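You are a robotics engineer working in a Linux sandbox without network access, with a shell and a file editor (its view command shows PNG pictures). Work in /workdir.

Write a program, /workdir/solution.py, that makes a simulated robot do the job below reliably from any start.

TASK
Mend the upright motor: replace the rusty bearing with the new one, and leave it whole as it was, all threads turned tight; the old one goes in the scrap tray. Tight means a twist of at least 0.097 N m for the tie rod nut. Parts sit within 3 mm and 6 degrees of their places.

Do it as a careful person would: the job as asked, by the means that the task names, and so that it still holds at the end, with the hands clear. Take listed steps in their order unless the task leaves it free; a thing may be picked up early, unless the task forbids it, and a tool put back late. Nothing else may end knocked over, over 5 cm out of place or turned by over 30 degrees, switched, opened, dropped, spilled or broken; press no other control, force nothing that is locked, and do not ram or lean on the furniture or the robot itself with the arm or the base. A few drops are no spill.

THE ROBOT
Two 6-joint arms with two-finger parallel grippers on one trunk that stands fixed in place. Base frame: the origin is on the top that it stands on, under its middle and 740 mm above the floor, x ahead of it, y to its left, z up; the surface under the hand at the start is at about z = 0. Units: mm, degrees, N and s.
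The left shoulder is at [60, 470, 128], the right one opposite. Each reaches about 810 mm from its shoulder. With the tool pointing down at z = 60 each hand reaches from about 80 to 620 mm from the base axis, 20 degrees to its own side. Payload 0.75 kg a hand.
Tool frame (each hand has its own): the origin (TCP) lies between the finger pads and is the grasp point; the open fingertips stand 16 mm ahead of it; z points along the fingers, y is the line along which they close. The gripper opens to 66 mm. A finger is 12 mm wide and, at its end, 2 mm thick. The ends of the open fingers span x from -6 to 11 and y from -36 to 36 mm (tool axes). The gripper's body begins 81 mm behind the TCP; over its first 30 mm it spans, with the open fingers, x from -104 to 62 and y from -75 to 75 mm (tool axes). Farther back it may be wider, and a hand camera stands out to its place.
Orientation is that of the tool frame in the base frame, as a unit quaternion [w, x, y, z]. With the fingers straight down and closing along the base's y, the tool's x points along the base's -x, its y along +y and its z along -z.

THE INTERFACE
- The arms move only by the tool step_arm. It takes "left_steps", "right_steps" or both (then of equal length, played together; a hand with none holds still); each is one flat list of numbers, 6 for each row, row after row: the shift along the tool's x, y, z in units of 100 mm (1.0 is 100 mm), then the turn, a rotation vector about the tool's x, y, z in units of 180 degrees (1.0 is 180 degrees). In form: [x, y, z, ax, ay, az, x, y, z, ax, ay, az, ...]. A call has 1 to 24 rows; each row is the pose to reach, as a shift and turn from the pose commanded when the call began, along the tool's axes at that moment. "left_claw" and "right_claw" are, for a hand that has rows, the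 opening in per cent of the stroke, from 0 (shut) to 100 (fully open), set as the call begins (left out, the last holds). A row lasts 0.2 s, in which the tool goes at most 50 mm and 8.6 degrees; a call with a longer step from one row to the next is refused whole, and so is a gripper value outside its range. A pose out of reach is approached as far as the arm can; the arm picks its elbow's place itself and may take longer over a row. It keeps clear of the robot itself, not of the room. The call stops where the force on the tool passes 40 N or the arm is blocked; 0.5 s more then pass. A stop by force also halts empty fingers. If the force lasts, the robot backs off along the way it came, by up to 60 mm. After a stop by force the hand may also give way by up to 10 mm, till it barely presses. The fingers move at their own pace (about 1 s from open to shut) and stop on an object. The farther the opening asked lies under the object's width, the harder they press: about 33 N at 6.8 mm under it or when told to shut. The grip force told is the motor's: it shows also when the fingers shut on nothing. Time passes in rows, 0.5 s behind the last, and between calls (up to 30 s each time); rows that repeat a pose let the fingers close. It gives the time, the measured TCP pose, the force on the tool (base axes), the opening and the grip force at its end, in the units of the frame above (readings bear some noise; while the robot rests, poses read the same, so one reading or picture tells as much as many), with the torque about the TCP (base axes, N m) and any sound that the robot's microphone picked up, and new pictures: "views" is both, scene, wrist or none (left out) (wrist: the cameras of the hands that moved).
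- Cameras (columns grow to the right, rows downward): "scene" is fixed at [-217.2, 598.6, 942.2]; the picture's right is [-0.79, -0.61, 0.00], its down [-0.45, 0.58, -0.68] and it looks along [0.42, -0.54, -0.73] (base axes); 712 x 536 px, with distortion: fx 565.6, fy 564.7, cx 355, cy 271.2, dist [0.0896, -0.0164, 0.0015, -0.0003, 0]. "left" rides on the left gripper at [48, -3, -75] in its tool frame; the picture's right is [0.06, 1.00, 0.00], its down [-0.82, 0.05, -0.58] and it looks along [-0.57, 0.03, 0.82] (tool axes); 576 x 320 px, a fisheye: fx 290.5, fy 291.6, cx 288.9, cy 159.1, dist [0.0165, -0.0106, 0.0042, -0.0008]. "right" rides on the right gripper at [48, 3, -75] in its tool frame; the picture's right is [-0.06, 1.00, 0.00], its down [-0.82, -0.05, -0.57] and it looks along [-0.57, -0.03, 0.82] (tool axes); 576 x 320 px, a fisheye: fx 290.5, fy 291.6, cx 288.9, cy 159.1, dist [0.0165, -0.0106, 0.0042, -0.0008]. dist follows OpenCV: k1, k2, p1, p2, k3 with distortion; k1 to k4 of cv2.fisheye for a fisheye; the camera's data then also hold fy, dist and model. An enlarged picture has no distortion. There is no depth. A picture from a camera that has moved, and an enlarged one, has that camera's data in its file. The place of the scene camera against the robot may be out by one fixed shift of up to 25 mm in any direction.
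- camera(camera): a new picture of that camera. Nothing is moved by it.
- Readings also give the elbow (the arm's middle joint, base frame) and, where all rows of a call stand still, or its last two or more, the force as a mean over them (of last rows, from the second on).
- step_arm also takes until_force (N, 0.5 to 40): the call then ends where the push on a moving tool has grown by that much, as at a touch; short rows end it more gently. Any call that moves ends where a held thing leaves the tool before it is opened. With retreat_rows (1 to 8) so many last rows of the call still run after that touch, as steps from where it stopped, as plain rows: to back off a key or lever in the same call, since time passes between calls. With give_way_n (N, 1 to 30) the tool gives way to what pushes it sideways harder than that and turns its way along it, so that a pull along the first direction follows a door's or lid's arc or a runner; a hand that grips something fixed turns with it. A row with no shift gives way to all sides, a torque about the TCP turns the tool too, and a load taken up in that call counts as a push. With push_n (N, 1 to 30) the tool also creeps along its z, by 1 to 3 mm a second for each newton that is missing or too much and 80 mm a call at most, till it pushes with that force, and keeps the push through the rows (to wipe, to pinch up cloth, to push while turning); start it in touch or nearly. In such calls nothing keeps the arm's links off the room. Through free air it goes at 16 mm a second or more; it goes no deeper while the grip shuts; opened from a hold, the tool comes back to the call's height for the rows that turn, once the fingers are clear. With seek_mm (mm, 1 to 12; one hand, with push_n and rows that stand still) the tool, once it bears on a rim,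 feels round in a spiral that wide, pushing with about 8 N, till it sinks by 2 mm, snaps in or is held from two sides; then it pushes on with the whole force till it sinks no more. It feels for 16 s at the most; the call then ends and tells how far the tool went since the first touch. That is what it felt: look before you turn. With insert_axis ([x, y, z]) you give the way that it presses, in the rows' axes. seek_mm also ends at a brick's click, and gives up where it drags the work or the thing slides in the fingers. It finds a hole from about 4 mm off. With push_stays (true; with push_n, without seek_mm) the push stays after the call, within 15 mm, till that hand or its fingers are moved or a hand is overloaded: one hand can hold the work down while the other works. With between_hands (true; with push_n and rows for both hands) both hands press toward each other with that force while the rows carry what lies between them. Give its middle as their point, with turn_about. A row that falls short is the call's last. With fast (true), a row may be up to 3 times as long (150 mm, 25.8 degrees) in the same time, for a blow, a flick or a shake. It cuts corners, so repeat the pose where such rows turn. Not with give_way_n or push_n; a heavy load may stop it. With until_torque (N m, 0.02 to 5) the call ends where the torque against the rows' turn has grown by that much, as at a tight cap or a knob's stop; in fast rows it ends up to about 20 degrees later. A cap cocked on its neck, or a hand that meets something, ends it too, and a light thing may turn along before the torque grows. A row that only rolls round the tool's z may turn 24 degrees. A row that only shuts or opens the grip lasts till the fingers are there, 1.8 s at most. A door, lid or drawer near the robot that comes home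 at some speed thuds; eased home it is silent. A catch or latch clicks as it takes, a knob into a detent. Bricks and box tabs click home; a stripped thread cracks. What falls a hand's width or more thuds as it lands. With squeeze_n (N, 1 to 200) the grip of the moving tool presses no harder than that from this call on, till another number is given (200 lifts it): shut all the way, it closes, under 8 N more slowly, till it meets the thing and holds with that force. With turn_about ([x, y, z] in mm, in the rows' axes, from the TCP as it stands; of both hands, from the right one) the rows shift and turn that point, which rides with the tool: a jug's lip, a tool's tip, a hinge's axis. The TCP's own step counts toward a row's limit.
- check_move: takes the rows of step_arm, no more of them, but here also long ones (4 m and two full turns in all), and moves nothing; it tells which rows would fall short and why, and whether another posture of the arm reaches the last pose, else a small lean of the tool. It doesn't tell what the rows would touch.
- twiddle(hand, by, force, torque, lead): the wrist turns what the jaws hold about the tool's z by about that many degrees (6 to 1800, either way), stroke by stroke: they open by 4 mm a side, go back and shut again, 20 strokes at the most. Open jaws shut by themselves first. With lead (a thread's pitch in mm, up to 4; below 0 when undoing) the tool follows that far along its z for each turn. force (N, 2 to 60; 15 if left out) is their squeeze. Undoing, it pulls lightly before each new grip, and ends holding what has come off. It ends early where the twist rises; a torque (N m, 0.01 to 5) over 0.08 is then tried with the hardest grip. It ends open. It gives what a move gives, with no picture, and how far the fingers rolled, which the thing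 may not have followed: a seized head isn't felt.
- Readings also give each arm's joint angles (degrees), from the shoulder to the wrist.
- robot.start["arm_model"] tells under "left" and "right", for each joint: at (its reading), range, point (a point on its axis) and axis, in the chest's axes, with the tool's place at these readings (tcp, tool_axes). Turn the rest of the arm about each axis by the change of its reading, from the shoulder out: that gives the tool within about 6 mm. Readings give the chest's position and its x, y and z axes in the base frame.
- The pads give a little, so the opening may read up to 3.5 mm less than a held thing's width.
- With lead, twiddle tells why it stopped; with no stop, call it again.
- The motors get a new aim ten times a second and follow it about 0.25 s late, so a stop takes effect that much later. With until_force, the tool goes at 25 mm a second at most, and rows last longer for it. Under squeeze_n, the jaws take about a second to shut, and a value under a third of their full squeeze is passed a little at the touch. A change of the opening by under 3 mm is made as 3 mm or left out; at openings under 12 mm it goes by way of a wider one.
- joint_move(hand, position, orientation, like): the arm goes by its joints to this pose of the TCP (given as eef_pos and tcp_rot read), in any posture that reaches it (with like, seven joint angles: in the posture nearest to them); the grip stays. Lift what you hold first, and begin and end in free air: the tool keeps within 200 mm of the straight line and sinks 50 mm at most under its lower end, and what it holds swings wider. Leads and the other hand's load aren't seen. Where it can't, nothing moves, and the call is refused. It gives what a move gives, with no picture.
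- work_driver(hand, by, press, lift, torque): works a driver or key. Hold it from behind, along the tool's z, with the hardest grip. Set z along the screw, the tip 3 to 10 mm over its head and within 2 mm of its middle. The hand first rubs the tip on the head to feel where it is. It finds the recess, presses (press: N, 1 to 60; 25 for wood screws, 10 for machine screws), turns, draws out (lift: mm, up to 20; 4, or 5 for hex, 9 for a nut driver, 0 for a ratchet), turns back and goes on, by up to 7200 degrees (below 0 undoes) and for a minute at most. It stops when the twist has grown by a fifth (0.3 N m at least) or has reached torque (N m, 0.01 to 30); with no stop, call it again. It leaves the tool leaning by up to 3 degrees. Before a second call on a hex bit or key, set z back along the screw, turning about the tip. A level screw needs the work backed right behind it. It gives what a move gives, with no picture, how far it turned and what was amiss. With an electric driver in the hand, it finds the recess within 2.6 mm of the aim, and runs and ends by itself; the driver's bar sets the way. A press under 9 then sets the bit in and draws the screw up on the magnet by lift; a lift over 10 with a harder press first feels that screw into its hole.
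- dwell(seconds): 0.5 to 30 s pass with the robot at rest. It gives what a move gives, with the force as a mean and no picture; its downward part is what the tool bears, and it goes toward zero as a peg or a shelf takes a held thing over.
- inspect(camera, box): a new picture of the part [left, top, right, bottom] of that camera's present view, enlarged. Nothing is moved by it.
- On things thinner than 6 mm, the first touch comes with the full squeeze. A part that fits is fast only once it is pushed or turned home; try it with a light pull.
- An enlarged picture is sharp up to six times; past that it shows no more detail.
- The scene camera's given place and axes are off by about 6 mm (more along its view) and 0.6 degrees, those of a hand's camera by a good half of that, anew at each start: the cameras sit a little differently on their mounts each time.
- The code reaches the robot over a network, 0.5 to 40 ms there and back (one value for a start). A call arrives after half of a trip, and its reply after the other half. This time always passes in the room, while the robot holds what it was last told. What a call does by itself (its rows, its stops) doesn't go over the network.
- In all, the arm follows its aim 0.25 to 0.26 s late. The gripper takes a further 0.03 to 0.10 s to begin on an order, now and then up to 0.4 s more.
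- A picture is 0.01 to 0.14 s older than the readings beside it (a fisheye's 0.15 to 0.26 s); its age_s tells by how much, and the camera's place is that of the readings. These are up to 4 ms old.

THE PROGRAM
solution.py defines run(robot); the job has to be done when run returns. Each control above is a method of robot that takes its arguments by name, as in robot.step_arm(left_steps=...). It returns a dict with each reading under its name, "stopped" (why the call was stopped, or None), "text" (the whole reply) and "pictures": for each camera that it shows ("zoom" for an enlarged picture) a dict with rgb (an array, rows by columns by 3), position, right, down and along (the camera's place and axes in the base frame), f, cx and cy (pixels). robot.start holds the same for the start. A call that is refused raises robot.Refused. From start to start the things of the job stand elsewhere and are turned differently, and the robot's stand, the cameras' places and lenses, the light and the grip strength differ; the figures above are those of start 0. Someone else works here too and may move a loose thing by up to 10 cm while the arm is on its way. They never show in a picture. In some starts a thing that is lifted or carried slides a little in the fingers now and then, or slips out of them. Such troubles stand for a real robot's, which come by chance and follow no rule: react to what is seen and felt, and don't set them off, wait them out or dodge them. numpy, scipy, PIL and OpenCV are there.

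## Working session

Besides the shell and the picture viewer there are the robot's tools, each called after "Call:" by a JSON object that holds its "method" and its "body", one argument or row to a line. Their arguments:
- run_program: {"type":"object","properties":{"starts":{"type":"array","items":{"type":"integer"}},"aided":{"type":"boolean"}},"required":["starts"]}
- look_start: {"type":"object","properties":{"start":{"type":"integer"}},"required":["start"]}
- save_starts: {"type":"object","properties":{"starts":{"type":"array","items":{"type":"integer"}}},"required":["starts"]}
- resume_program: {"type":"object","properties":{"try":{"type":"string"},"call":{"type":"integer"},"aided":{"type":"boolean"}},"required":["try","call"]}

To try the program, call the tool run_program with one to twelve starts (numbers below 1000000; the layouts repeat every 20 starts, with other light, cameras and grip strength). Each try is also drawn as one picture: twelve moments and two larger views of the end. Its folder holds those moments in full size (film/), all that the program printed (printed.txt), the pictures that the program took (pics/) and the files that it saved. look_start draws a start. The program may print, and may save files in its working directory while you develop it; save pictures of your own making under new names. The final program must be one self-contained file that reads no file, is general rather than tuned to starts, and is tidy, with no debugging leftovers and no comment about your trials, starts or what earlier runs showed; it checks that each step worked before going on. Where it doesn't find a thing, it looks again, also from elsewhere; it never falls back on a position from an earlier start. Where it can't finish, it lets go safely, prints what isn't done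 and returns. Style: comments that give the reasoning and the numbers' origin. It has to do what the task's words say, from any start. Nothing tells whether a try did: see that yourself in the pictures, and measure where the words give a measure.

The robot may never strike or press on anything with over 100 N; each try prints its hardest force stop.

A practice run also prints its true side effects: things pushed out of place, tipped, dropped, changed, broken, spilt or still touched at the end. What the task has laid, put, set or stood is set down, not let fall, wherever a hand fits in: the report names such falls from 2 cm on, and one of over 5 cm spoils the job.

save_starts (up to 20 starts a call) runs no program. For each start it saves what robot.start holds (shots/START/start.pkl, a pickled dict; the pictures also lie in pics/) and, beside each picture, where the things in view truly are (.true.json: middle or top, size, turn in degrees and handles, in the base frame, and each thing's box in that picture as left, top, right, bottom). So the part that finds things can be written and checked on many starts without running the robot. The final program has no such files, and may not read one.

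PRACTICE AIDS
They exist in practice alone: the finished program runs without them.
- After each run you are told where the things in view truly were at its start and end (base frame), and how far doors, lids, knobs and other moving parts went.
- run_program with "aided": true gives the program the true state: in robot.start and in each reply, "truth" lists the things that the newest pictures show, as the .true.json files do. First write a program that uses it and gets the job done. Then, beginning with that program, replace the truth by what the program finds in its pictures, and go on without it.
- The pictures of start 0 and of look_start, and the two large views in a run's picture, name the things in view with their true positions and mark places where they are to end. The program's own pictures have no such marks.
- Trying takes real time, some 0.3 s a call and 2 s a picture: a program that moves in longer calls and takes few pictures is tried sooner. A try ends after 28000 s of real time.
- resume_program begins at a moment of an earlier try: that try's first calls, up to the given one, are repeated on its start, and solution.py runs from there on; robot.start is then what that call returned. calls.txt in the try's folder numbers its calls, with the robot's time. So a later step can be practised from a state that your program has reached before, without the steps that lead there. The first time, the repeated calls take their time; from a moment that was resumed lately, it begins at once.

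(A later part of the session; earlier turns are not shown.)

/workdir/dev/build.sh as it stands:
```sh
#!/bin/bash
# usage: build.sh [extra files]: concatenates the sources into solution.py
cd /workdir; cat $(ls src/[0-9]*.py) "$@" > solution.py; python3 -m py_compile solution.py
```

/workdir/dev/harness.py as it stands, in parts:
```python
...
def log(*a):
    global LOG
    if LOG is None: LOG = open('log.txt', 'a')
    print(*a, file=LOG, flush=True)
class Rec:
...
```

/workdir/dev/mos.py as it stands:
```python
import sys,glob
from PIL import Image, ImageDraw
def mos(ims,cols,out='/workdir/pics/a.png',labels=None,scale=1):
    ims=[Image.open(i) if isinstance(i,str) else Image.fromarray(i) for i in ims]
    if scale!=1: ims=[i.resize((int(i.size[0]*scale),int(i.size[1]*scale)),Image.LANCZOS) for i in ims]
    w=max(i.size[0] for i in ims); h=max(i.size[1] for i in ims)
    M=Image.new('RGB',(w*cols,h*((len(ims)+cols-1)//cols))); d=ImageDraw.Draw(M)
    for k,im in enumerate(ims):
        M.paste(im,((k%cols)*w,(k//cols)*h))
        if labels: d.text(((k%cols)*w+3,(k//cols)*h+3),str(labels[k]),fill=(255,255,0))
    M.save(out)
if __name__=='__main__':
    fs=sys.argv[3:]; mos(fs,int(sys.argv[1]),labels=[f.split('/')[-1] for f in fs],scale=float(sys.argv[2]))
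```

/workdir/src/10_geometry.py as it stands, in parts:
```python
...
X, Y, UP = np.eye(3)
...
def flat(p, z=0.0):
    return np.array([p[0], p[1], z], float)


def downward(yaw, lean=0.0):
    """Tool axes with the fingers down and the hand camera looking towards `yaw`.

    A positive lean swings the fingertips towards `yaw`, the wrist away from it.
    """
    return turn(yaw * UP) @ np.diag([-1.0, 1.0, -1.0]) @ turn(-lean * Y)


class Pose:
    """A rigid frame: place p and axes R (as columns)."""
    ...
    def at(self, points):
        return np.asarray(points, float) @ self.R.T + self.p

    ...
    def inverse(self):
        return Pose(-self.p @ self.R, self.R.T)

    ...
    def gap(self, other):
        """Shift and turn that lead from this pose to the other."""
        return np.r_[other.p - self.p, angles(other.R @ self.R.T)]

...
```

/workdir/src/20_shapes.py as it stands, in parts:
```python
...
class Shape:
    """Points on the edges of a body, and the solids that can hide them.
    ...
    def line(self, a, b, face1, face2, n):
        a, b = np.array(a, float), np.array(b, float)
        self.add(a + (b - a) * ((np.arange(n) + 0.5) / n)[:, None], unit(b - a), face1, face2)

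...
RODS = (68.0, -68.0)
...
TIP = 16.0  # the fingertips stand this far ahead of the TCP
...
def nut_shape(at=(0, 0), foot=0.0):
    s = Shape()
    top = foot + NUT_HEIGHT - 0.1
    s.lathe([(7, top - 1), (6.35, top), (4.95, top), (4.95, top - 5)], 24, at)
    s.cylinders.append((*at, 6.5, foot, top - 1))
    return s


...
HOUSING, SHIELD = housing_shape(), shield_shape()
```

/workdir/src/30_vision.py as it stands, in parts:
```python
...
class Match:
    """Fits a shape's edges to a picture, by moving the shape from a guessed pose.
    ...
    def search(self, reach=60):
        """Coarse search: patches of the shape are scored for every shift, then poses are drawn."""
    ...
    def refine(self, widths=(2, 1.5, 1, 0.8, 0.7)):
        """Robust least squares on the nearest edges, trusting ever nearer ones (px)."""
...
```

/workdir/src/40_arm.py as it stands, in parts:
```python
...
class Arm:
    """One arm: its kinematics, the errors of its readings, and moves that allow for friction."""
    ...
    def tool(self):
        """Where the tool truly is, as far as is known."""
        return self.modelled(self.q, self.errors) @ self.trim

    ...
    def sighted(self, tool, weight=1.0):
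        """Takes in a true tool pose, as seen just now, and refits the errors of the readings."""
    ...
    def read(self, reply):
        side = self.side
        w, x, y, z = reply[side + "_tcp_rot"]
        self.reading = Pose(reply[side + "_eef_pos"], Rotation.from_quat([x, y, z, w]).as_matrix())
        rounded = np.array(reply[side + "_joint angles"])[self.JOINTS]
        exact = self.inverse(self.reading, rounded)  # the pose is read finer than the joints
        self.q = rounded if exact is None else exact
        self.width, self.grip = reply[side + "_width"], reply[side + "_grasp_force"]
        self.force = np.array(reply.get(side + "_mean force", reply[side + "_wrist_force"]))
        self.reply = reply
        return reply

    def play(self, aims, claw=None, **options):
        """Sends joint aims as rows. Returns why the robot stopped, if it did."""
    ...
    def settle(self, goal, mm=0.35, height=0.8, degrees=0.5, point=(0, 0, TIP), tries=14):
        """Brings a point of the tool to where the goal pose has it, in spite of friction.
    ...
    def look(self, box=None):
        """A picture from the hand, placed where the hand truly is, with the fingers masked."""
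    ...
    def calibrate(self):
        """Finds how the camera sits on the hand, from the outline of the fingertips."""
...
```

View /workdir/runs/009_start0/near0.jpg

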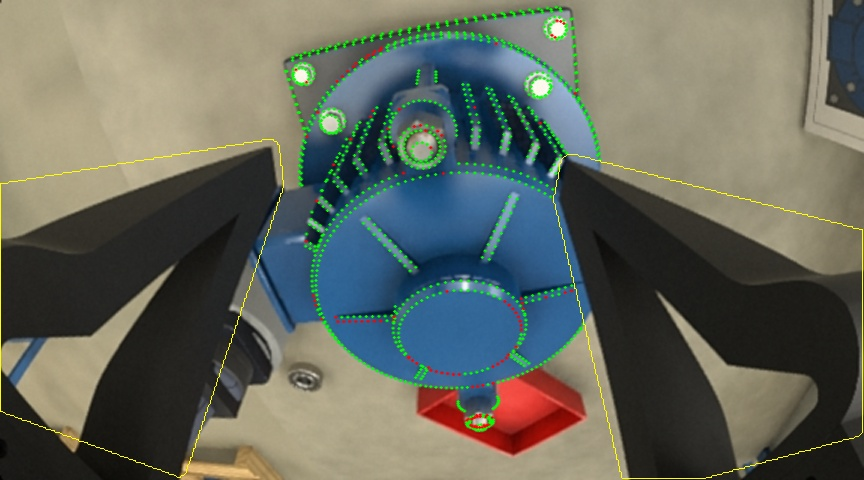

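View /workdir/start0/pics/000_scene.png

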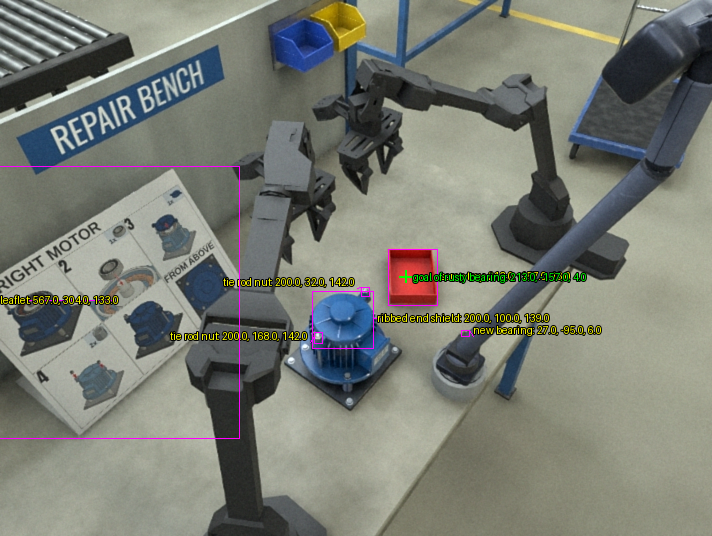

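```bash
cd /workdir; cat runs/009_start1/log.txt | cut -c1-150 | head -40; sed -n 1,40p runs/009_start0/calls.txt | cut -c1-200
```

```text
mount [ 48.6   -0.34 -69.42] 0.7668544256444961 [-0.06 -0.09 -0.07  0.46  3.03 -5.33]
fix far 0.49 624 [ 0.96  3.01 -0.34 -0.75 -2.11  4.82] [ 1.37  0.28 -0.18 -2.22 -0.43 -3.85  0.4   0.15  0.06]
goal [ 200.   -168.    185.64] [-0.98  0.02  2.31  0.35 -0.23  0.37]
  settle True 12 [-0.21 -0.12 -0.03 -0.1   0.13 -0.04] sag [ 0.42  0.28  0.26 -0.84 -0.22  0.35]
fix near 0.54 611 [ 0.1  -0.05 -0.16  0.   -0.06  0.12] [ 1.16  0.14 -0.03 -2.29 -0.43 -3.81 -0.88  1.56 -0.02]
  settle True 1 [-0.33  0.02  0.23 -0.1   0.19 -0.16] sag [ 0.42  0.28  0.26 -0.84 -0.22  0.35]
fix near 0.54 615 [ 0.14 -0.07  0.03 -0.02 -0.05  0.02] [ 1.17  0.15 -0.04 -2.32 -0.43 -3.83 -0.89  1.51 -0.03]
  down [-0.    1.7   0.81  0.17  0.02  0.49]
fix down 0.54 594 [-0.03  0.28  0.79  0.07  0.   -0.03] [ 1.16  0.14 -0.06 -2.33 -0.42 -3.84 -0.92  1.58 -0.06]
goal [200.   -32.   178.49] [-1.68  0.23  3.46  0.56  0.08  0.03]
  settle True 13 [-0.14 -0.26 -0.69 -0.08 -0.14  0.15] sag [ 0.3   0.75  0.26 -1.    0.2   0.4 ]
fix near 0.51 348 [ 0.78  0.29 -1.25  0.49 -0.15  0.05] [ 0.79  0.29 -0.19 -2.34 -0.5  -4.22 -3.31  1.64  0.11]
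  settle True 9 [-0.08  0.04  0.25 -0.1   0.03  0.01] sag [ 0.25  0.57  0.32 -0.92  0.06  0.25]
fix near 0.51 349 [ 0.13 -0.04  0.48 -0.   -0.06  0.02] [ 0.75  0.24 -0.14 -2.35 -0.56 -4.27 -3.49  1.84  0.07]
  down [ 0.66 -0.64  1.01 -0.26 -0.12  0.03]
fix down 0.51 333 [ 0.07 -0.16  0.43 -0.02 -0.01 -0.06] [ 0.74  0.17 -0.08 -2.36 -0.6  -4.28 -3.53  1.98 -0.  ]
goal [ 200.   -168.    187.76] [ 0.43  0.16  0.09  0.07 -0.1   0.13]
  settle True 9 [ 0.13 -0.18  0.28 -0.14  0.03 -0.14] sag [ 0.28  0.35  0.21 -0.88  0.08  0.43]
fix near 0.51 533 [ 0.02  0.   -0.42 -0.12 -0.14  0.02] [ 0.75  0.17 -0.09 -2.34 -0.6  -4.28 -3.41  1.95 -0.03]
  settle True 1 [ 0.05 -0.18  0.59 -0.08  0.27 -0.16] sag [ 0.28  0.35  0.21 -0.88  0.08  0.43]
fix near 0.52 540 [ 0.01  0.02 -0.06 -0.05  0.09 -0.01] [ 0.76  0.17 -0.09 -2.32 -0.58 -4.28 -3.27  1.97 -0.06]
  down [-0.1  -0.06  1.49 -0.11 -0.15  0.45]
fix down 0.51 525 [-0.03 -0.14  0.72  0.16 -0.16  0.17] [ 0.75  0.2  -0.12 -2.31 -0.6  -4.3  -3.37  1.8   0.01]
goal [200.   -32.   185.28] [-2.19 -0.73  3.62  0.52  0.11 -0.05]
  settle True 8 [-0.2   0.15 -0.47 -0.11 -0.02 -0.2 ] sag [ 0.39  0.85  0.16 -0.88 -0.01  0.06]
fix near 0.48 509 [ 0.04  0.33 -0.87  0.26 -0.34 -0.24] [ 0.74  0.22 -0.12 -2.33 -0.65 -4.3  -3.57  1.66  0.11]
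  settle True 10 [-0.17 -0.17  0.03 -0.08  0.13 -0.11] sag [ 0.39  0.78  0.27 -0.89  0.05  0.12]
fix near 0.49 513 [ 0.02 -0.14 -0.06 -0.06  0.03  0.03] [ 0.73  0.24 -0.14 -2.35 -0.68 -4.31 -3.76  1.56  0.17]
  down [-1.59 -0.32  0.68 -0.12  0.17  0.28]
fix down 0.48 504 [-0.08 -0.38  0.04  0.04  0.03 -0.04] [ 0.72  0.26 -0.16 -2.37 -0.7  -4.3  -3.92  1.41  0.14]
goal [ 200.   -168.    184.52] [ 0.87 -0.6  -1.47  0.15  0.03  0.12]
  settle True 8 [ 0.12  0.12 -0.04 -0.13 -0.15  0.26] sag [ 0.36  0.58  0.31 -0.83 -0.1   0.4 ]
fix near 0.52 536 [-0.14 -0.    0.12 -0.23 -0.12  0.04] [ 0.73  0.26 -0.16 -2.36 -0.68 -4.3  -3.82  1.43  0.13]
  settle True 1 [ 0.22  0.18 -0.26  0.1  -0.02  0.22] sag [ 0.36  0.58  0.31 -0.83 -0.1   0.4 ]
fix near 0.51 530 [-0.02 -0.01 -0.01  0.   -0.01  0.01] [ 0.73  0.26 -0.17 -2.35 -0.67 -4.3  -3.75  1.45  0.12]
  down [-0.38 -0.14 -0.68 -0.34  0.26  0.05]
fix down 0.52 529 [-0.11 -0.1   0.59 -0.01  0.09 -0.03] [ 0.72  0.28 -0.18 -2.33 -0.66 -4.3  -3.79  1.4   0.21]
goal [200.   -32.   187.79] [-1.77 -1.13  0.94  0.12  0.08  0.29]
  settle True 6 [-0.11  0.2  -0.17  0.12  0.08 -0.07] sag [ 0.37  0.93  0.52 -1.   -0.07  0.25]
fix near 0.50 358 [-0.02 -0.1  -0.48  0.13 -0.24  0.04] [ 0.73  0.28 -0.18 -2.34 -0.68 -4.3  -3.83  1.34  0.18]
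1 3.8 s step_arm
2 7.7 s step_arm
3 7.7 s inspect
4 7.8 s camera
5 10.4 s step_arm
6 13.3 s step_arm
7 14.3 s step_arm
8 15.0 s step_arm
9 15.7 s step_arm
10 16.4 s step_arm
11 17.1 s step_arm
12 17.8 s step_arm
13 18.5 s step_arm
14 19.2 s step_arm
15 19.2 s camera
16 20.2 s step_arm
17 20.9 s step_arm
18 21.7 s step_arm
19 22.4 s step_arm
20 23.1 s step_arm
21 23.1 s camera
22 24.9 s step_arm
23 24.9 s camera
24 25.8 s step_arm
25 29.3 s step_arm
26 31.8 s step_arm
27 32.5 s step_arm
28 33.2 s step_arm
29 33.9 s step_arm
30 34.6 s step_arm
31 35.3 s step_arm
32 36.0 s step_arm
33 36.8 s step_arm
34 37.5 s step_arm
35 38.2 s step_arm
36 38.9 s step_arm
37 39.6 s step_arm
38 40.3 s step_arm
39 41.0 s step_arm
40 41.0 s camera
```

```bash
cd /workdir; cat >> dev/harness.py <<'EOF'
class _P(pickle.Pickler):
    def persistent_id(s, o):
        if isinstance(o, Rec): return ('robot',)
        if isinstance(o, type) and globals().get(o.__name__) is o: return ('class', o.__name__)
        return None
    def reducer_override(s, o):
        t = type(o)
        if globals().get(t.__name__) is t and not isinstance(o, Rec) and hasattr(o, '__dict__'): return (object.__new__, (t,), o.__dict__)
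        return NotImplemented
class _U(pickle.Unpickler):
    robot = None
    def persistent_load(s, k): return s.robot if k[0] == 'robot' else globals()[k[1]]
def save(robot, name, state):
    robot.dwell(seconds=0.5)
    with open('ck_%.1f.pkl' % robot.last['t'], 'wb') as f: _P(f).dump((robot.n, name, state))
    log('CHECKPOINT', name, 'call', robot.n, 't', robot.last['t'])
def load(robot, path=None):
    import glob
    if path is None: path = sorted(glob.glob('/workdir/runs/*/ck_%.1f.pkl' % robot.start['t']))[-1]
    u = _U(open(path, 'rb')); u.robot = robot; n, name, state = u.load()
    if robot is not None: robot.n = n; log('RESUMED', path, name)
    return name, state
def truth(robot, names=None):
    r = robot.camera(camera='scene')
    T = r.get('truth', [])
    for t in T:
        if names is None or any(n in t['name'] for n in names): log('   TRUE', t['name'], t['centre'], t.get('size'), 'yaw', t.get('yaw'), 'tilt', t.get('tilt'))
    return T
SHOT = [0]
def shot(arm, name, box=None):
    v = arm.look(box); SHOT[0] += 1; name = '%02d_%s' % (SHOT[0], name)
    cv2.imwrite(name + '.jpg', v.rgb[..., ::-1])
    with open(name + '.view', 'wb') as f: _P(f).dump((v, arm.tool, arm.mount, arm.width))
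    return v
def loadview(path):
    u = _U(open(path, 'rb')); return u.load()
EOF
cat > dev/t2.py <<'EOF'
def run(robot):
    robot=Rec(robot)
    T=robot.start['truth']; log(T)
    M=flat([t for t in T if t['name']=='ribbed end shield'][0]['centre'])
    side='left' if M[1]>=0 else 'right'; sg=1 if side=='left' else -1
    a=Arm(robot,side); b=Arm(robot,'right' if sg>0 else 'left')
    b.line(Pose((280,-420*sg,260),downward(0)))
    motor=Pose(M); S=Shape(HOUSING,SHIELD,*[nut_shape((0,y),136) for y in RODS])
    def fix(spread,tag):
        v=a.look(); m=Match(v,S,motor,v.camera.p,spread).search().refine(); t0=a.tool
        a.sighted(motor@m.pose.inverse()@t0); log('fix',tag,'%.2f %.0f'%(m.score,m.support),t0.gap(a.tool),a.errors); return m
    a.line(Pose(M+[0,68*sg,250],downward(-90*sg)),rest=2)
    m=a.calibrate(); log('mount',a.mount.p,m.score,m.moved)
    fix([2.5]*3+[6]*3,'far')
    g=Pose(M+[0,68*sg,175],downward(-90*sg))
    a.line(g,claw=30); fix([.7]*3+[2]*3,'near'); a.settle(g); fix([.7]*3+[2]*3,'near')
    shot(a,'above',(230,60,350,180))
    g=Pose(M+[0,68*sg,154.5],downward(-90*sg))
    a.line(g,mm=4); fix([.7]*3+[2]*3,'near'); a.settle(g); fix([.7]*3+[2]*3,'near'); a.settle(g)
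    shot(a,'at',(230,90,350,210)); shot(a,'at')
    truth(robot)
    save(robot,'at',(a,b,motor))
    for i in range(3):
        a.read(robot.twiddle(hand=side,by=-360,force=30,lead=-1.25)); log(robot.last['text']); log(a.tool.p,a.tool.yaw,a.width)
        truth(robot,['nut'])
        shot(a,'tw',(230,90,350,210))
EOF
dev/build.sh dev/harness.py dev/t2.py
```

```text
(no output)
```

Call:
{"method": "run_program", "body": {
  "starts": [0],
  "aided": true
}}

```text
start 0: the program crashed; ended at 29 s after 37 calls; force stops 0; side effects: none; picture: runs/010_start0/film.png
truly, at the start (base frame, mm): ribbed end shield middle [200.0, 100.0, 139.0], turned -90.0 degrees; new bearing middle [27.0, -95.0, 6.0], turned -101.0 degrees; tie rod nut middle [200.0, 168.0, 142.0], turned -90.0 degrees; tie rod nut middle [200.0, 32.0, 142.0], turned -90.0 degrees; scrap tray top [213.0, -157.0, 4.0], turned -52.0 degrees; scrap tray middle [213.0, -157.0, 16.0], turned -52.0 degrees; leaflet middle [567.0, 304.0, 133.0], turned -88.0 degrees
truly, at the end (base frame, mm): ribbed end shield middle [200.0, 100.0, 139.0], turned -90.0 degrees; new bearing middle [27.0, -95.0, 6.0], turned -101.0 degrees; tie rod nut middle [200.0, 168.0, 142.0], turned -90.0 degrees; tie rod nut middle [200.0, 32.0, 142.0], turned -90.0 degrees; scrap tray top [213.0, -157.0, 4.0], turned -52.0 degrees; scrap tray middle [213.0, -157.0, 16.0], turned -52.0 degrees; leaflet middle [567.0, 304.0, 133.0], turned -88.0 degrees
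Traceback (most recent call last):
  File "solution.py", line 698, in run
    truth(robot)
    ~~~~~^^^^^^^
  File "solution.py", line 668, in truth
    if names is None or any(n in t['name'] for n in names): log('   TRUE', t['name'], t['centre'], t.get('size'), 'yaw', t.get('yaw'), 'tilt', t.get('tilt'))
                                                                                      ~^^^^^^^^^^
KeyError: 'centre'
```

Call:
{"method": "run_program", "body": {
  "starts": [0],
  "aided": true
}}

```text
start 0: the program ran to its end; ended at 255 s after 36 calls; force stops 0; side effects: rb shield is still touched; picture: runs/011_start0/film.png
truly, at the start (base frame, mm): ribbed end shield middle [200.0, 100.0, 139.0], turned -90.0 degrees; new bearing middle [27.0, -95.0, 6.0], turned -101.0 degrees; tie rod nut middle [200.0, 168.0, 142.0], turned -90.0 degrees; tie rod nut middle [200.0, 32.0, 142.0], turned -90.0 degrees; scrap tray top [213.0, -157.0, 4.0], turned -52.0 degrees; scrap tray middle [213.0, -157.0, 16.0], turned -52.0 degrees; leaflet middle [567.0, 304.0, 133.0], turned -88.0 degrees
truly, at the end (base frame, mm): ribbed end shield middle [200.0, 100.0, 139.0], turned -90.0 degrees; new bearing middle [27.0, -95.0, 6.0], turned -101.0 degrees; tie rod nut middle [200.0, 168.0, 142.0], turned 117.0 degrees; tie rod nut middle [200.0, 32.0, 142.0], turned -90.0 degrees; scrap tray top [213.0, -157.0, 4.0], turned -52.0 degrees; scrap tray middle [213.0, -157.0, 16.0], turned -52.0 degrees; leaflet middle [567.0, 304.0, 133.0], turned -88.0 degrees
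```

```bash
cd /workdir; tail -n +3 runs/011_start0/log.txt | cut -c1-700; python3 dev/mos.py 3 0.7 runs/011_start0/0*.jpg
```

```text
fix far 0.48 621 [-1.22  1.44 -0.08 -0.64  0.79  0.93] [-0.35 -0.13  0.13  0.97 -0.24  0.63 -0.06  2.08 -0.14]
fix near 0.52 470 [ 1.39 -0.74 12.84 -0.55 -0.    0.68] [-0.49 -0.54 -0.2   1.11  0.24  0.83  0.76  0.71  0.03]
fix near 0.53 422 [ -1.25   0.71 -12.96   0.55   0.06  -0.54] [-0.41 -0.18  0.06  1.05 -0.2   0.75  0.21  1.88 -0.51]
fix near 0.52 390 [ 0.08  0.04  0.03 -0.    0.01 -0.15] [-0.4  -0.14  0.06  1.04 -0.2   0.69  0.18  1.98 -0.46]
fix near 0.54 406 [-0.05 -0.    0.    0.03  0.04  0.23] [-0.41 -0.13  0.06  1.05 -0.19  0.72  0.16  1.98 -0.44]
   TRUE ribbed end shield [200.0, 100.0, 139.0] [156.0, 112.0, 28.0] yaw -90.0 tilt 0
   TRUE new bearing [27.0, -95.0, 6.0] [35.0, 35.0, 11.0] yaw -101.0 tilt 0
   TRUE tie rod nut [200.0, 168.0, 142.0] [15.0, 13.0, 11.0] yaw -90.0 tilt 0
   TRUE tie rod nut [200.0, 32.0, 142.0] [15.0, 13.0, 11.0] yaw -90.0 tilt 0
   TRUE scrap tray None [128.0, 88.0] yaw -52.0 tilt None
   TRUE scrap tray [213.0, -157.0, 16.0] [140.0, 100.0, 32.0] yaw -52.0 tilt 0
   TRUE leaflet [567.0, 304.0, 133.0] [420.0, 193.0, 265.0] yaw -88.0 tilt 0
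CHECKPOINT at call 27 t 21.9
   CALL 28 twiddle {'hand': 'left', 'by': -360, 'force': 30, 'lead': -1.25} -> it turns too hard, or the strokes slip, at about 0.26 N m | t: 106.3 / fingers rolled: -201.0 / strokes: 5 / stopped: it turns too hard, or the strokes slip, at about 0.26 N m
t: 106.3
left_eef_pos: [201.7, 166.8, 152.5]
left_tcp_rot: [0.005, -0.378, 0.926, 0.006]
left_wrist_force: [-0.7, -0.2, 0.1]
left_mean force: [0.1, -0.22, -0.25]
left_ft_torque: [-0.07, 0.02, 0.07]
left_width: 65.9
left_grasp_force: 0.1
left_joint angles: [65.3, -2.4, 0.0, 107.4, -0.6, 75.6, 109.8]
left_elbow: [80.1, 426.9, 430.0]
right_eef_pos: [276.9, -420.3, 258.2]
right_tcp_rot: [-0.002, -0.001, 1.0, 0.007]
right_wrist_force: [-0.2, 0.7, -0.9]
right_mean force: [-0.04, 0.16, 0.08]
right_ft_torque: [0.01, 0.0, -0.01]
right_width: 65.9
right_grasp_force: 0.1
right_joint angles: [12.1, -25.5, 0.0, 109.1, 0.9, 96.5, 12.1]
right_elbow: [-14.0, -486.0, 423.9]
chest position: [-0.0, -0.0, 128.1]
chest axes: [[1.0, 0.0, 0.0], [0.0, 1.0, 0.0], [0.0, 0.0, 1.0]]
fingers rolled: -201.0
strokes: 5
stopped: it turns too hard, or the strokes slip, at about 0.26 N m
[200.96 167.89 152.3 ] -134.12695730786393 65.9
   TRUE tie rod nut [200.0, 168.0, 142.0] [15.0, 13.0, 11.0] yaw 82.0 tilt 0
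   TRUE tie rod nut [200.0, 32.0, 142.0] [15.0, 13.0, 11.0] yaw -90.0 tilt 0
   CALL 31 twiddle {'hand': 'left', 'by': -360, 'force': 30, 'lead': -1.25} -> None | t: 192.2 / fingers rolled: -42.0 / strokes: 4
t: 192.2
left_eef_pos: [206.6, 166.4, 151.5]
left_tcp_rot: [-0.003, 0.825, -0.565, -0.007]
left_wrist_force: [0.5, 1.0, 1.7]
left_mean force: [-0.57, 0.8, 1.74]
left_ft_torque: [-0.01, -0.04, 0.0]
left_width: 65.6
left_grasp_force: 0.0
left_joint angles: [64.1, -1.8, 0.0, 107.0, 0.2, 75.6, 175.2]
left_elbow: [82.0, 425.2, 430.1]
right_eef_pos: [276.8, -420.3, 258.2]
right_tcp_rot: [-0.002, -0.001, 1.0, 0.007]
right_wrist_force: [0.0, -0.3, 0.1]
right_mean force: [-0.03, -0.01, -0.14]
right_ft_torque: [-0.03, -0.01, 0.01]
right_width: 65.9
right_grasp_force: 0.1
right_joint angles: [12.1, -25.5, 0.0, 109.1, 0.9, 96.5, 12.1]
right_elbow: [-14.0, -486.0, 423.9]
chest position: [-0.0, -0.0, 128.1]
chest axes: [[1.0, 0.0, 0.0], [0.0, 1.0, 0.0], [0.0, 0.0, 1.0]]
fingers rolled: -42.0
strokes: 4
[206.01 167.53 151.35] -67.35401410057612 65.6
   TRUE tie rod nut [200.0, 168.0, 142.0] [15.0, 13.0, 11.0] yaw 116.0 tilt 0
   TRUE tie rod nut [200.0, 32.0, 142.0] [15.0, 13.0, 11.0] yaw -90.0 tilt 0
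   CALL 34 twiddle {'hand': 'left', 'by': -360, 'force': 30, 'lead': -1.25} -> None | t: 255.4 / fingers rolled: -2.0 / strokes: 2
t: 255.4
left_eef_pos: [206.5, 165.2, 151.4]
left_tcp_rot: [-0.004, 0.826, -0.563, -0.021]
left_wrist_force: [0.9, 0.1, 1.8]
left_mean force: [0.37, 0.01, 1.93]
left_ft_torque: [0.02, 0.03, -0.06]
left_width: 65.6
left_grasp_force: 0.0
left_joint angles: [63.9, -0.5, 0.0, 105.5, 0.8, 77.4, 175.2]
left_elbow: [85.1, 419.0, 429.0]
right_eef_pos: [276.8, -420.3, 258.2]
right_tcp_rot: [-0.002, -0.001, 1.0, 0.007]
right_wrist_force: [-0.3, -0.1, -0.2]
right_mean force: [-0.02, 0.01, 0.01]
right_ft_torque: [0.03, 0.03, -0.01]
right_width: 65.9
right_grasp_force: 0.1
right_joint angles: [12.1, -25.5, 0.0, 109.1, 0.9, 96.5, 12.1]
right_elbow: [-14.0, -486.0, 423.9]
chest position: [-0.0, -0.0, 128.1]
chest axes: [[1.0, 0.0, 0.0], [0.0, 1.0, 0.0], [0.0, 0.0, 1.0]]
fingers rolled: -2.0
strokes: 2
[205.91 166.3  151.28] -67.14117741615664 65.6
   TRUE tie rod nut [200.0, 168.0, 142.0] [15.0, 13.0, 11.0] yaw 117.0 tilt 0
   TRUE tie rod nut [200.0, 32.0, 142.0] [15.0, 13.0, 11.0] yaw -90.0 tilt 0
```

View /workdir/pics/a.png

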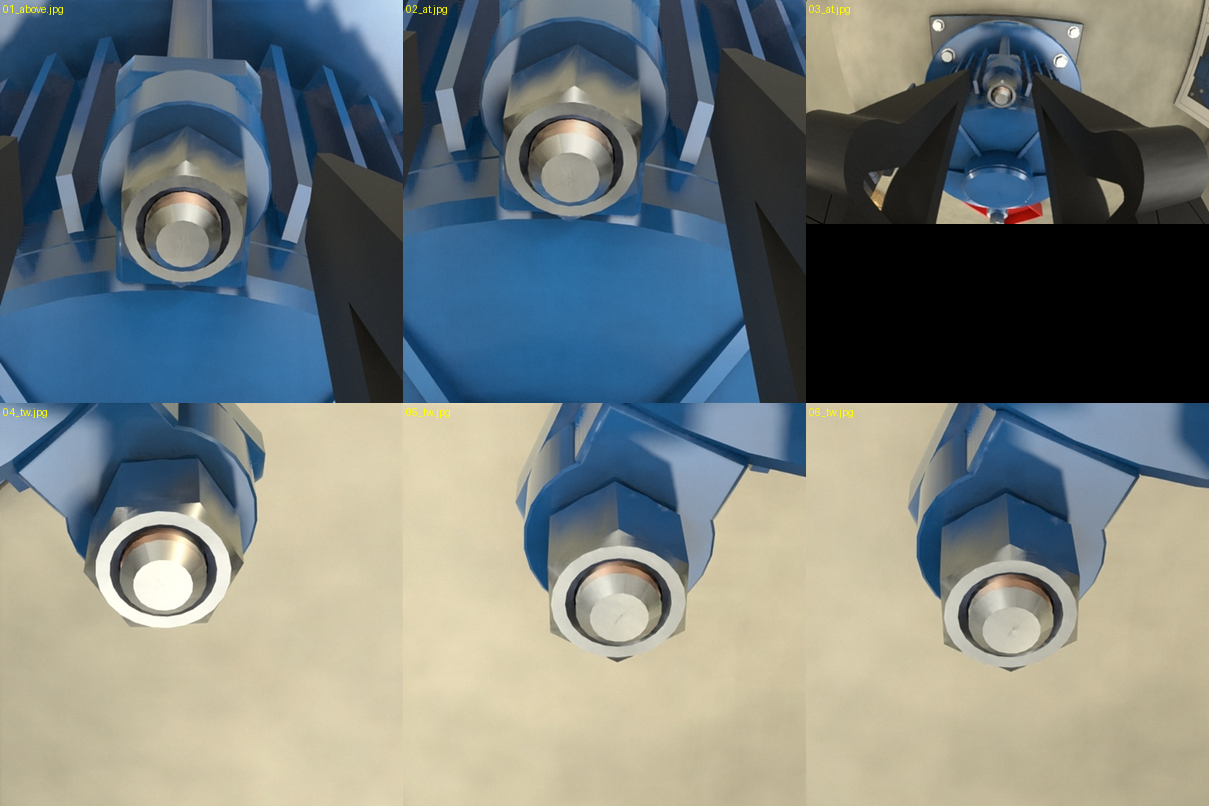

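```bash
cd /workdir; python3 - <<'EOF'
import json,glob
for s in range(20):
    T=json.load(open(sorted(glob.glob(f'shots/{s}/pics/*scene.true.json'))[0]))
    T=T if isinstance(T,list) else T.get('things',T)
    print(s,[ (t['yaw']) for t in T if 'nut' in t['name'] or 'shield' in t['name']], end='; ')
EOF
python3 - <<'EOF'
import re
p='/workdir/src/40_arm.py'; s=open(p).read()
s=s.replace("""        self.reply = reply
        return reply
""","""        self.twist = np.array(reply[side + "_ft_torque"]) @ self.reading.R[:, 2]
        self.reply = reply
        return reply
""")
open(p,'w').write(s)
EOF
cat > dev/t3.py <<'EOF'
def run(robot):
    robot=Rec(robot)
    _,(a,b,motor)=load(robot); M=motor.p; side=a.side
    S=Shape(HOUSING,SHIELD)
    def fix(spread,tag):
        a.read(robot.dwell(seconds=.5))
        v=a.look(); m=Match(v,S,motor,v.camera.p,spread).search().refine(); t0=a.tool
        a.sighted(motor@m.pose.inverse()@t0); log('fix',tag,'%.2f %.0f'%(m.score,m.support),t0.gap(a.tool),a.tool.at(TIP*UP)-M); return m
    def roll(by,**o):
        aim=a.aim.copy(); aim[5]+=by
        return a.play(list(np.linspace(a.aim,aim,int(abs(by)/20)+2)[1:]),**o)
    def st(tag): log(tag,'q',a.q,'lag',a.aim-a.q,'tw %.2f w %.1f g %.1f'%(a.twist,a.width,a.grip),a.force,a.tool.at(TIP*UP)-M,'%.1f'%a.tool.yaw)
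    a.read(robot.dwell(seconds=.5)); st('start')
    z=154.5
    for k in range(6):
        if k==0:
            for i in range(3): roll(-40); st('free')
        else: roll(-300)
        fix([.7]*3+[2]*3,'back')
        g=Pose(M+[0,68,z],downward(150)); a.settle(g); fix([.7]*3+[2]*3,'set'); st('open')
        a.play([a.aim],claw=0); st('shut')
        if k==0:
            for i in range(8): roll(2); st('r')
            roll(44); st('r')
        else: roll(60); st('r')
        for i in range(4): roll(60); st('r')
        a.play([a.aim],claw=26); st('opened')
        truth(robot,['nut']); shot(a,'tw',(230,90,350,210)); z+=.8
EOF
dev/build.sh dev/harness.py dev/t3.py
```

```text
0 [-90.0, -90.0, -90.0]; 1 [-90.0, -90.0, -90.0]; 2 [-90.0, -90.0, -90.0]; 3 [-90.0, -90.0, -90.0]; 4 [-90.0, -90.0, -90.0]; 5 [-90.0, -90.0, -90.0]; 6 [-90.0, -90.0, -90.0]; 7 [-90.0, -90.0, -90.0]; 8 [-90.0, -90.0, -90.0]; 9 [-90.0, -90.0, -90.0]; 10 [-90.0, -90.0, -90.0]; 11 [-90.0, -90.0, -90.0]; 12 [-90.0, -90.0, -90.0]; 13 [-90.0, -90.0, -90.0]; 14 [-90.0, -90.0, -90.0]; 15 [-90.0, -90.0, -90.0]; 16 [-90.0, -90.0, -90.0]; 17 [-90.0, -90.0, -90.0]; 18 [-90.0, -90.0, -90.0]; 19 [-90.0, -90.0, -90.0]; 
```

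Call:
{"method": "resume_program", "body": {
  "try": "011_start0",
  "call": 27,
  "aided": true
}}

```text
start 0: the program ran to its end; ended at 167 s after 163 calls; force stops 0; side effects: none; picture: runs/012_start0/film.png
truly, at the start (base frame, mm): ribbed end shield middle [200.0, 100.0, 139.0], turned -90.0 degrees; new bearing middle [27.0, -95.0, 6.0], turned -101.0 degrees; tie rod nut middle [200.0, 168.0, 142.0], turned -90.0 degrees; tie rod nut middle [200.0, 32.0, 142.0], turned -90.0 degrees; scrap tray top [213.0, -157.0, 4.0], turned -52.0 degrees; scrap tray middle [213.0, -157.0, 16.0], turned -52.0 degrees; leaflet middle [567.0, 304.0, 133.0], turned -88.0 degrees
truly, at the end (base frame, mm): ribbed end shield middle [200.0, 100.0, 139.0], turned -90.0 degrees; new bearing middle [27.0, -95.0, 6.0], turned -101.0 degrees; tie rod nut middle [200.0, 168.0, 148.0], turned -90.0 degrees; tie rod nut middle [200.0, 32.0, 142.0], turned -90.0 degrees; scrap tray top [213.0, -157.0, 4.0], turned -52.0 degrees; scrap tray middle [213.0, -157.0, 16.0], turned -52.0 degrees; leaflet middle [567.0, 304.0, 133.0], turned -88.0 degrees
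```

```bash
cd /workdir; cat runs/012_start0/log.txt | grep -v "200.0, 32.0" | cut -c1-200; python3 dev/mos.py 3 0.7 runs/012_start0/0*.jpg
```

```text
RESUMED /workdir/runs/011_start0/ck_21.9.pkl at
start q [ 65.67  -2.87 107.62  -0.99  75.39 -25.58] lag [ 0.01  0.21 -0.07  0.15  0.18 -0.3 ] tw -0.07 w 30.1 g 0.0 [-0.53  0.07 -0.1 ] [ -0.27  68.18 138.38] 90.0
free q [ 65.71  -2.83 107.57  -0.99  75.51 -65.52] lag [-0.02  0.17 -0.02  0.15  0.06 -0.36] tw -0.08 w 30.1 g 0.0 [ 0.3 -2.2  0.4] [ -0.5   68.36 138.38] 50.0
free q [  65.63   -2.84  107.61   -1.03   75.49 -105.44] lag [ 0.06  0.18 -0.05  0.19  0.08 -0.44] tw -0.09 w 30.1 g 0.0 [-0.5  0.4  1. ] [  0.1   68.75 138.28] 10.2
free q [  65.7    -2.85  107.63   -1.1    75.38 -144.92] lag [-0.02  0.2  -0.07  0.27  0.19 -0.96] tw -0.11 w 30.1 g 0.0 [ 0.6 -1.   0.3] [  0.19  68.36 138.28] -29.4
fix back 0.44 125 [-0.64 -0.23 -0.29  0.31  0.63 -0.06] [ -0.5   68.11 137.98]
fix set 0.42 122 [ 0.1   0.14  0.08 -0.03  0.02 -0.06] [ -0.17  68.58 138.45]
open q [  65.79   -2.92  107.63   -1.36   75.38 -145.35] lag [-0.01  0.11  0.02  0.16 -0.18 -0.15] tw 0.03 w 30.1 g 0.2 [-1.01  3.53 -1.14] [ -0.17  68.58 138.45] -30.1
shut q [  65.73   -2.94  107.68   -1.32   74.94 -145.41] lag [ 0.05  0.13 -0.02  0.12  0.25 -0.08] tw 0.02 w 12.2 g 33.1 [ 0.7  -0.02  0.95] [  0.58  67.37 138.35] -30.1
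r q [  65.78   -2.88  107.6    -1.4    75.06 -143.82] lag [0.01 0.06 0.06 0.2  0.13 0.33] tw 0.14 w 12.2 g 33.0 [ 1.7 -2.7  1.6] [  0.59  67.4  138.35] -28.6
r q [  65.73   -2.94  107.67   -1.33   74.98 -142.22] lag [ 0.05  0.12 -0.01  0.13  0.21  0.72] tw 0.14 w 12.2 g 32.4 [ 1.8 -3.3  1.5] [  0.58  67.46 138.35] -26.9
r q [  65.72   -2.92  107.63   -1.34   75.03 -139.89] lag [0.07 0.1  0.03 0.14 0.16 0.4 ] tw 0.08 w 12.2 g 32.7 [ 2.1 -2.4  0.3] [  0.68  67.45 138.45] -24.6
r q [  65.72   -2.91  107.61   -1.34   75.05 -138.11] lag [0.06 0.09 0.04 0.14 0.14 0.62] tw 0.11 w 12.2 g 32.8 [ 1.6 -2.6  1.5] [  0.67  67.44 138.45] -22.8
r q [  65.74   -2.99  107.71   -1.37   74.91 -135.97] lag [ 0.05  0.18 -0.06  0.17  0.29  0.48] tw 0.12 w 12.2 g 33.0 [ 1.1 -1.3  0.6] [  0.7   67.4  138.45] -20.7
r q [  65.73   -2.99  107.71   -1.38   74.93 -134.13] lag [ 0.05  0.18 -0.06  0.18  0.27  0.63] tw 0.13 w 12.2 g 33.0 [0.  0.9 2.6] [  0.7   67.49 138.45] -18.8
r q [  65.74   -2.98  107.7    -1.39   74.96 -131.9 ] lag [ 0.05  0.16 -0.04  0.19  0.24  0.41] tw 0.10 w 12.2 g 32.9 [ 0.8 -3.1  3.3] [  0.7   67.48 138.45] -16.6
r q [  65.74   -2.96  107.68   -1.39   74.98 -130.05] lag [ 0.04  0.15 -0.02  0.2   0.21  0.55] tw 0.10 w 12.2 g 33.5 [ 2.2 -3.3  1.2] [  0.7   67.47 138.45] -14.8
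r q [ 65.76  -2.95 107.64  -1.47  75.19 -86.01] lag [0.03 0.14 0.01 0.27 0.01 0.52] tw 0.11 w 12.2 g 32.8 [0.7 2.2 1.3] [  0.75  67.75 138.54] 29.2
r q [ 65.81  -3.11 107.78  -1.34  75.22 -26.08] lag [-0.03  0.29 -0.13  0.14 -0.03  0.59] tw 0.12 w 12.2 g 32.3 [-1.5  1.3  3.5] [  0.14  68.08 138.75] 89.2
r q [ 65.84  -3.02 107.68  -1.23  75.4   33.69] lag [-0.05  0.21 -0.03  0.03 -0.21  0.82] tw 0.12 w 12.2 g 32.4 [-0.6 -0.3  2.9] [ -0.05  68.35 138.76] 148.9
r q [ 65.92  -3.08 107.67  -1.24  75.19  94.32] lag [-0.14  0.27 -0.02  0.04  0.    0.19] tw 0.10 w 12.2 g 32.7 [-0.1  0.6  1.1] [ -0.27  67.88 139.16] -150.5
r q [ 65.86  -3.11 107.71  -1.27  74.96 153.87] lag [-0.08  0.3  -0.06  0.07  0.23  0.64] tw 0.08 w 12.2 g 32.8 [ 0.5 -2.7  1.1] [ -0.06  67.58 139.15] -90.9
opened q [ 65.86  -3.14 107.77  -1.42  74.87 154.39] lag [-0.08  0.33 -0.11  0.22  0.32  0.11] tw 0.08 w 25.9 g 0.0 [ 1.58 -2.35  1.5 ] [  0.49  67.79 139.04] -90.4
   TRUE tie rod nut [200.0, 168.0, 143.0] [15.0, 13.0, 11.0] yaw -151.0 tilt 0
fix back 0.43 124 [ 0.03 -0.13  0.17  0.07 -0.02  0.02] [ -0.16  67.66 139.02]
fix set 0.43 124 [-0.06  0.09 -0.04 -0.05 -0.03  0.07] [  0.13  67.87 139.27]
open q [  65.92   -3.14  107.75   -1.58   75.02 -145.16] lag [ 0.01  0.12 -0.07  0.12  0.15 -0.21] tw 0.05 w 25.9 g 0.0 [ 1.1  -0.92  0.63] [  0.13  67.87 139.27] -30.0
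shut q [  66.04   -3.08  107.68   -1.75   75.04 -145.03] lag [-0.11  0.06 -0.01  0.29  0.13 -0.34] tw 0.06 w 12.2 g 33.3 [ 0.74 -0.2   0.89] [  0.17  67.61 139.26] -30.0
r q [ 66.    -3.19 107.79  -1.78  75.01 -85.58] lag [-0.07  0.18 -0.12  0.33  0.16  0.21] tw 0.10 w 12.2 g 33.4 [ 1.  -1.2  0.5] [  0.42  67.8  139.36] 29.4
r q [ 65.9   -3.22 107.78  -1.53  75.17 -25.87] lag [ 0.03  0.2  -0.11  0.07  0.    0.5 ] tw 0.16 w 12.2 g 32.9 [-0.1  0.   1. ] [  0.28  68.06 139.58] 89.3
r q [ 65.95  -3.18 107.68  -1.5   75.35  34.12] lag [-0.02  0.17 -0.01  0.05 -0.19  0.52] tw 0.14 w 12.2 g 32.9 [-0.3  0.2  0.5] [  0.14  68.36 139.88] 149.3
r q [ 66.03  -3.25 107.73  -1.57  75.13  94.03] lag [-0.1   0.23 -0.06  0.11  0.04  0.61] tw 0.10 w 12.2 g 33.0 [ 0.7 -1.4  3.8] [  0.05  68.12 139.97] -150.9
r q [ 66.08  -3.18 107.66  -1.64  75.1  154.18] lag [-0.15  0.16  0.02  0.19  0.07  0.46] tw 0.11 w 12.2 g 32.1 [ 0.5  0.  -1.1] [ -0.16  67.75 139.97] -90.8
opened q [ 66.03  -3.25 107.74  -1.68  74.98 154.47] lag [-0.1   0.23 -0.07  0.23  0.18  0.17] tw 0.07 w 25.9 g 0.1 [0.7  0.15 0.39] [  0.26  67.93 139.96] -90.5
   TRUE tie rod nut [200.0, 168.0, 144.0] [15.0, 13.0, 11.0] yaw 149.0 tilt 0
fix back 0.44 127 [ 0.09 -0.1   0.06 -0.05  0.07 -0.05] [ -0.37  67.55 139.82]
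fix set 0.43 123 [-0.12  0.26 -0.09  0.09 -0.07 -0.05] [ -0.48  67.98 139.86]
open q [  65.81   -3.22  107.72   -1.24   75.09 -145.39] lag [-0.07  0.11 -0.1   0.    0.22 -0.07] tw -0.07 w 25.9 g 0.1 [-0.03 -0.96  0.34] [ -0.48  67.98 139.86] -30.1
shut q [  65.84   -3.22  107.72   -1.33   75.02 -145.33] lag [-0.1   0.11 -0.1   0.09  0.29 -0.13] tw -0.02 w 12.2 g 32.6 [ 0.17 -0.27  0.01] [ -0.25  67.78 139.86] -30.1
r q [ 65.94  -3.23 107.71  -1.52  75.05 -85.81] lag [-0.2   0.12 -0.09  0.28  0.27  0.35] tw 0.10 w 12.2 g 32.9 [ 1.7 -0.3  1. ] [ -0.22  67.48 139.95] 29.2
r q [ 65.91  -3.22 107.67  -1.46  75.14 -26.04] lag [-0.16  0.11 -0.04  0.21  0.17  0.58] tw 0.10 w 12.2 g 32.9 [ 0.2 -0.4 -0.5] [  0.05  67.3  140.15] 89.1
r q [ 65.9   -3.22 107.62  -1.44  75.2   34.17] lag [-0.15  0.11  0.01  0.2   0.11  0.37] tw 0.13 w 12.2 g 32.5 [-0.4  0.7  1.5] [  0.44  67.46 140.35] 149.3
r q [ 65.95  -3.34 107.68  -1.43  75.18  93.92] lag [-0.21  0.23 -0.06  0.19  0.14  0.62] tw 0.12 w 12.2 g 33.0 [ 0.9  1.9 -1. ] [  0.06  67.97 140.75] -151.0
r q [ 65.96  -3.36 107.66  -1.42  75.2  154.32] lag [-0.21  0.24 -0.03  0.18  0.12  0.22] tw 0.08 w 12.2 g 32.7 [-1.3  2.7  0.2] [ -0.33  68.15 140.95] -90.6
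opened q [ 65.88  -3.28 107.63  -1.27  75.22 154.36] lag [-0.13  0.17 -0.01  0.03  0.09  0.17] tw 0.09 w 25.9 g 0.0 [ 0.35  0.57 -0.73] [ -0.37  68.04 140.66] -90.5
   TRUE tie rod nut [200.0, 168.0, 145.0] [15.0, 13.0, 11.0] yaw 89.0 tilt 0
fix back 0.44 127 [-0.14 -0.2   0.13 -0.06  0.04 -0.04] [ -0.5   68.09 140.58]
fix set 0.43 124 [ 0.31  0.16 -0.13  0.09  0.03  0.02] [  0.    68.41 140.94]
open q [  65.87   -3.25  107.54   -1.49   75.41 -144.9 ] lag [-0.08  0.1  -0.2   0.1   0.28 -0.21] tw -0.04 w 25.9 g 0.0 [-0.47  0.06 -1.17] [  0.    68.41 140.94] -29.8
shut q [  66.03   -3.22  107.46   -1.56   75.55 -144.85] lag [-0.24  0.06 -0.12  0.18  0.15 -0.27] tw -0.00 w 12.2 g 33.4 [-1.34  1.96 -0.34] [ -0.59  68.25 141.14] -29.9
r q [ 66.05  -3.17 107.37  -1.56  75.57 -85.37] lag [-0.26  0.01 -0.03  0.18  0.13  0.25] tw 0.12 w 12.2 g 32.9 [ 1.5 -2.4  0.2] [ -0.66  67.61 141.34] 29.5
r q [ 65.94  -3.24 107.41  -1.46  75.41 -25.69] lag [-0.15  0.09 -0.07  0.07  0.28  0.57] tw 0.09 w 12.2 g 32.4 [ 0.2 -0.2 -0.2] [ -0.18  67.21 141.55] 89.4
r q [ 65.95  -3.25 107.38  -1.61  75.48  34.36] lag [-0.16  0.09 -0.04  0.23  0.21  0.52] tw 0.14 w 12.2 g 33.0 [ 0.9  0.5 -0.6] [  0.51  67.54 141.73] 149.4
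r q [ 65.91  -3.25 107.38  -1.58  75.6   94.74] lag [-0.12  0.09 -0.04  0.2   0.09  0.14] tw 0.11 w 12.2 g 33.2 [ 0.  -0.8  3.5] [  0.57  68.21 141.74] -150.2
r q [ 65.94  -3.27 107.36  -1.56  75.7  154.33] lag [-0.15  0.11 -0.02  0.18 -0.01  0.55] tw 0.10 w 12.2 g 33.0 [ 1.6 -2.2  3.1] [  0.06  68.55 141.94] -90.6
opened q [ 65.86  -3.28 107.38  -1.56  75.7  154.73] lag [-0.07  0.13 -0.04  0.18 -0.01  0.15] tw 0.07 w 25.9 g 0.0 [ 0.4  -0.29  0.45] [  0.46  68.85 141.94] -90.2
   TRUE tie rod nut [200.0, 168.0, 146.0] [15.0, 13.0, 11.0] yaw 29.0 tilt 0
fix back 0.43 124 [-0.06 -0.14  0.01 -0.09 -0.03 -0.03] [  0.48  67.95 141.85]
fix set 0.43 125 [ 0.07 -0.05  0.39  0.01 -0.03  0.04] [  0.1   69.07 141.74]
open q [  65.84   -3.24  107.45   -1.54   75.74 -145.3 ] lag [-0.08  0.13 -0.13  0.15  0.07  0.07] tw 0.01 w 25.9 g 0.0 [-0.45  0.46  0.37] [  0.1   69.07 141.74] -30.2
shut q [  65.92   -3.29  107.41   -1.39   75.66 -145.11] lag [-0.16  0.18 -0.09 -0.    0.15 -0.11] tw -0.11 w 12.2 g 33.3 [-0.21 -1.16  0.14] [ -0.61  68.21 142.25] -30.0
r q [ 65.88  -3.36 107.44  -1.29  75.48 -85.83] lag [-0.12  0.24 -0.13 -0.1   0.32  0.61] tw 0.10 w 12.2 g 33.2 [-1.5 -1.4 -0.4] [ -0.52  67.64 142.46] 29.3
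r q [ 65.95  -3.32 107.43  -1.5   75.37 -25.67] lag [-0.19  0.21 -0.11  0.1   0.44  0.45] tw 0.12 w 12.2 g 32.7 [ 0.5 -1.9 -0.1] [  0.08  67.32 142.34] 89.4
r q [ 65.89  -3.32 107.38  -1.53  75.46  34.06] lag [-0.13  0.2  -0.07  0.14  0.35  0.72] tw 0.11 w 12.2 g 32.5 [-1.3  0.7  0.4] [  0.55  67.7  142.54] 149.2
r q [ 65.99  -3.36 107.37  -1.68  75.58  94.37] lag [-0.23  0.25 -0.06  0.29  0.23  0.41] tw 0.14 w 12.2 g 33.3 [0.7 0.7 1. ] [  0.29  68.15 142.83] -150.7
r q [ 65.99  -3.38 107.37  -1.6   75.69 154.39] lag [-0.24  0.26 -0.06  0.21  0.12  0.39] tw 0.12 w 12.2 g 32.3 [-1.   0.3  0.8] [ -0.29  68.39 142.93] -90.6
opened q [ 65.96  -3.42 107.42  -1.71  75.73 154.87] lag [-0.2   0.3  -0.11  0.32  0.08 -0.09] tw 0.11 w 25.9 g 0.1 [ 0.07  0.77 -0.48] [  0.13  69.02 142.93] -90.1
   TRUE tie rod nut [200.0, 168.0, 147.0] [15.0, 13.0, 11.0] yaw -31.0 tilt 0
fix back 0.45 130 [-0.19  0.12 -0.41  0.06  0.04  0.02] [ -0.81  68.54 142.45]
fix set 0.44 129 [ 0.23 -0.06  0.3  -0.11  0.04 -0.06] [  0.08  67.84 142.63]
open q [  65.96   -3.3   107.32   -1.57   75.61 -144.92] lag [-0.1   0.16 -0.15  0.14  0.16 -0.08] tw -0.02 w 25.9 g 0.1 [-0.52  0.26 -1.19] [  0.08  67.84 142.63] -29.9
shut q [  65.96   -3.36  107.39   -1.59   75.43 -145.02] lag [-0.11  0.22 -0.22  0.16  0.33  0.02] tw 0.11 w 12.2 g 33.0 [-0.12  0.49 -0.2 ] [  0.21  67.61 142.63] -30.0
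r q [ 65.96  -3.33 107.34  -1.66  75.63 -85.19] lag [-0.11  0.2  -0.18  0.23  0.14  0.19] tw 0.10 w 12.2 g 33.1 [-0.3  2.3  1. ] [  0.22  68.07 142.72] 29.8
r q [ 65.97  -3.33 107.24  -1.63  75.87 -25.3 ] lag [-0.12  0.19 -0.07  0.2  -0.1   0.3 ] tw 0.07 w 12.2 g 33.1 [-0.1  1.1  2.4] [ -0.    68.33 143.23] 89.7
r q [ 65.99  -3.39 107.27  -1.51  75.82  34.52] lag [-0.14  0.25 -0.1   0.08 -0.05  0.49] tw 0.12 w 12.2 g 33.1 [-0.7 -0.1  2.9] [ -0.45  68.11 143.43] 149.5
r q [ 65.98  -3.37 107.24  -1.45  75.77  94.53] lag [-0.13  0.23 -0.07  0.01  0.    0.48] tw 0.10 w 12.2 g 32.9 [-0.9 -0.7  4.3] [ -0.48  67.77 143.44] -150.5
r q [ 66.02  -3.43 107.29  -1.57  75.57 154.57] lag [-0.16  0.29 -0.13  0.14  0.2   0.43] tw 0.11 w 12.2 g 33.3 [ 0.9 -2.2  3.8] [ -0.12  67.51 143.53] -90.5
opened q [ 65.97  -3.41 107.2   -1.68  75.69 154.55] lag [-0.12  0.27 -0.03  0.25  0.08  0.45] tw 0.08 w 25.9 g 0.0 [ 0.47  0.74 -0.17] [  0.5   67.74 143.92] -90.5
   TRUE tie rod nut [200.0, 168.0, 148.0] [15.0, 13.0, 11.0] yaw -90.0 tilt 0
```

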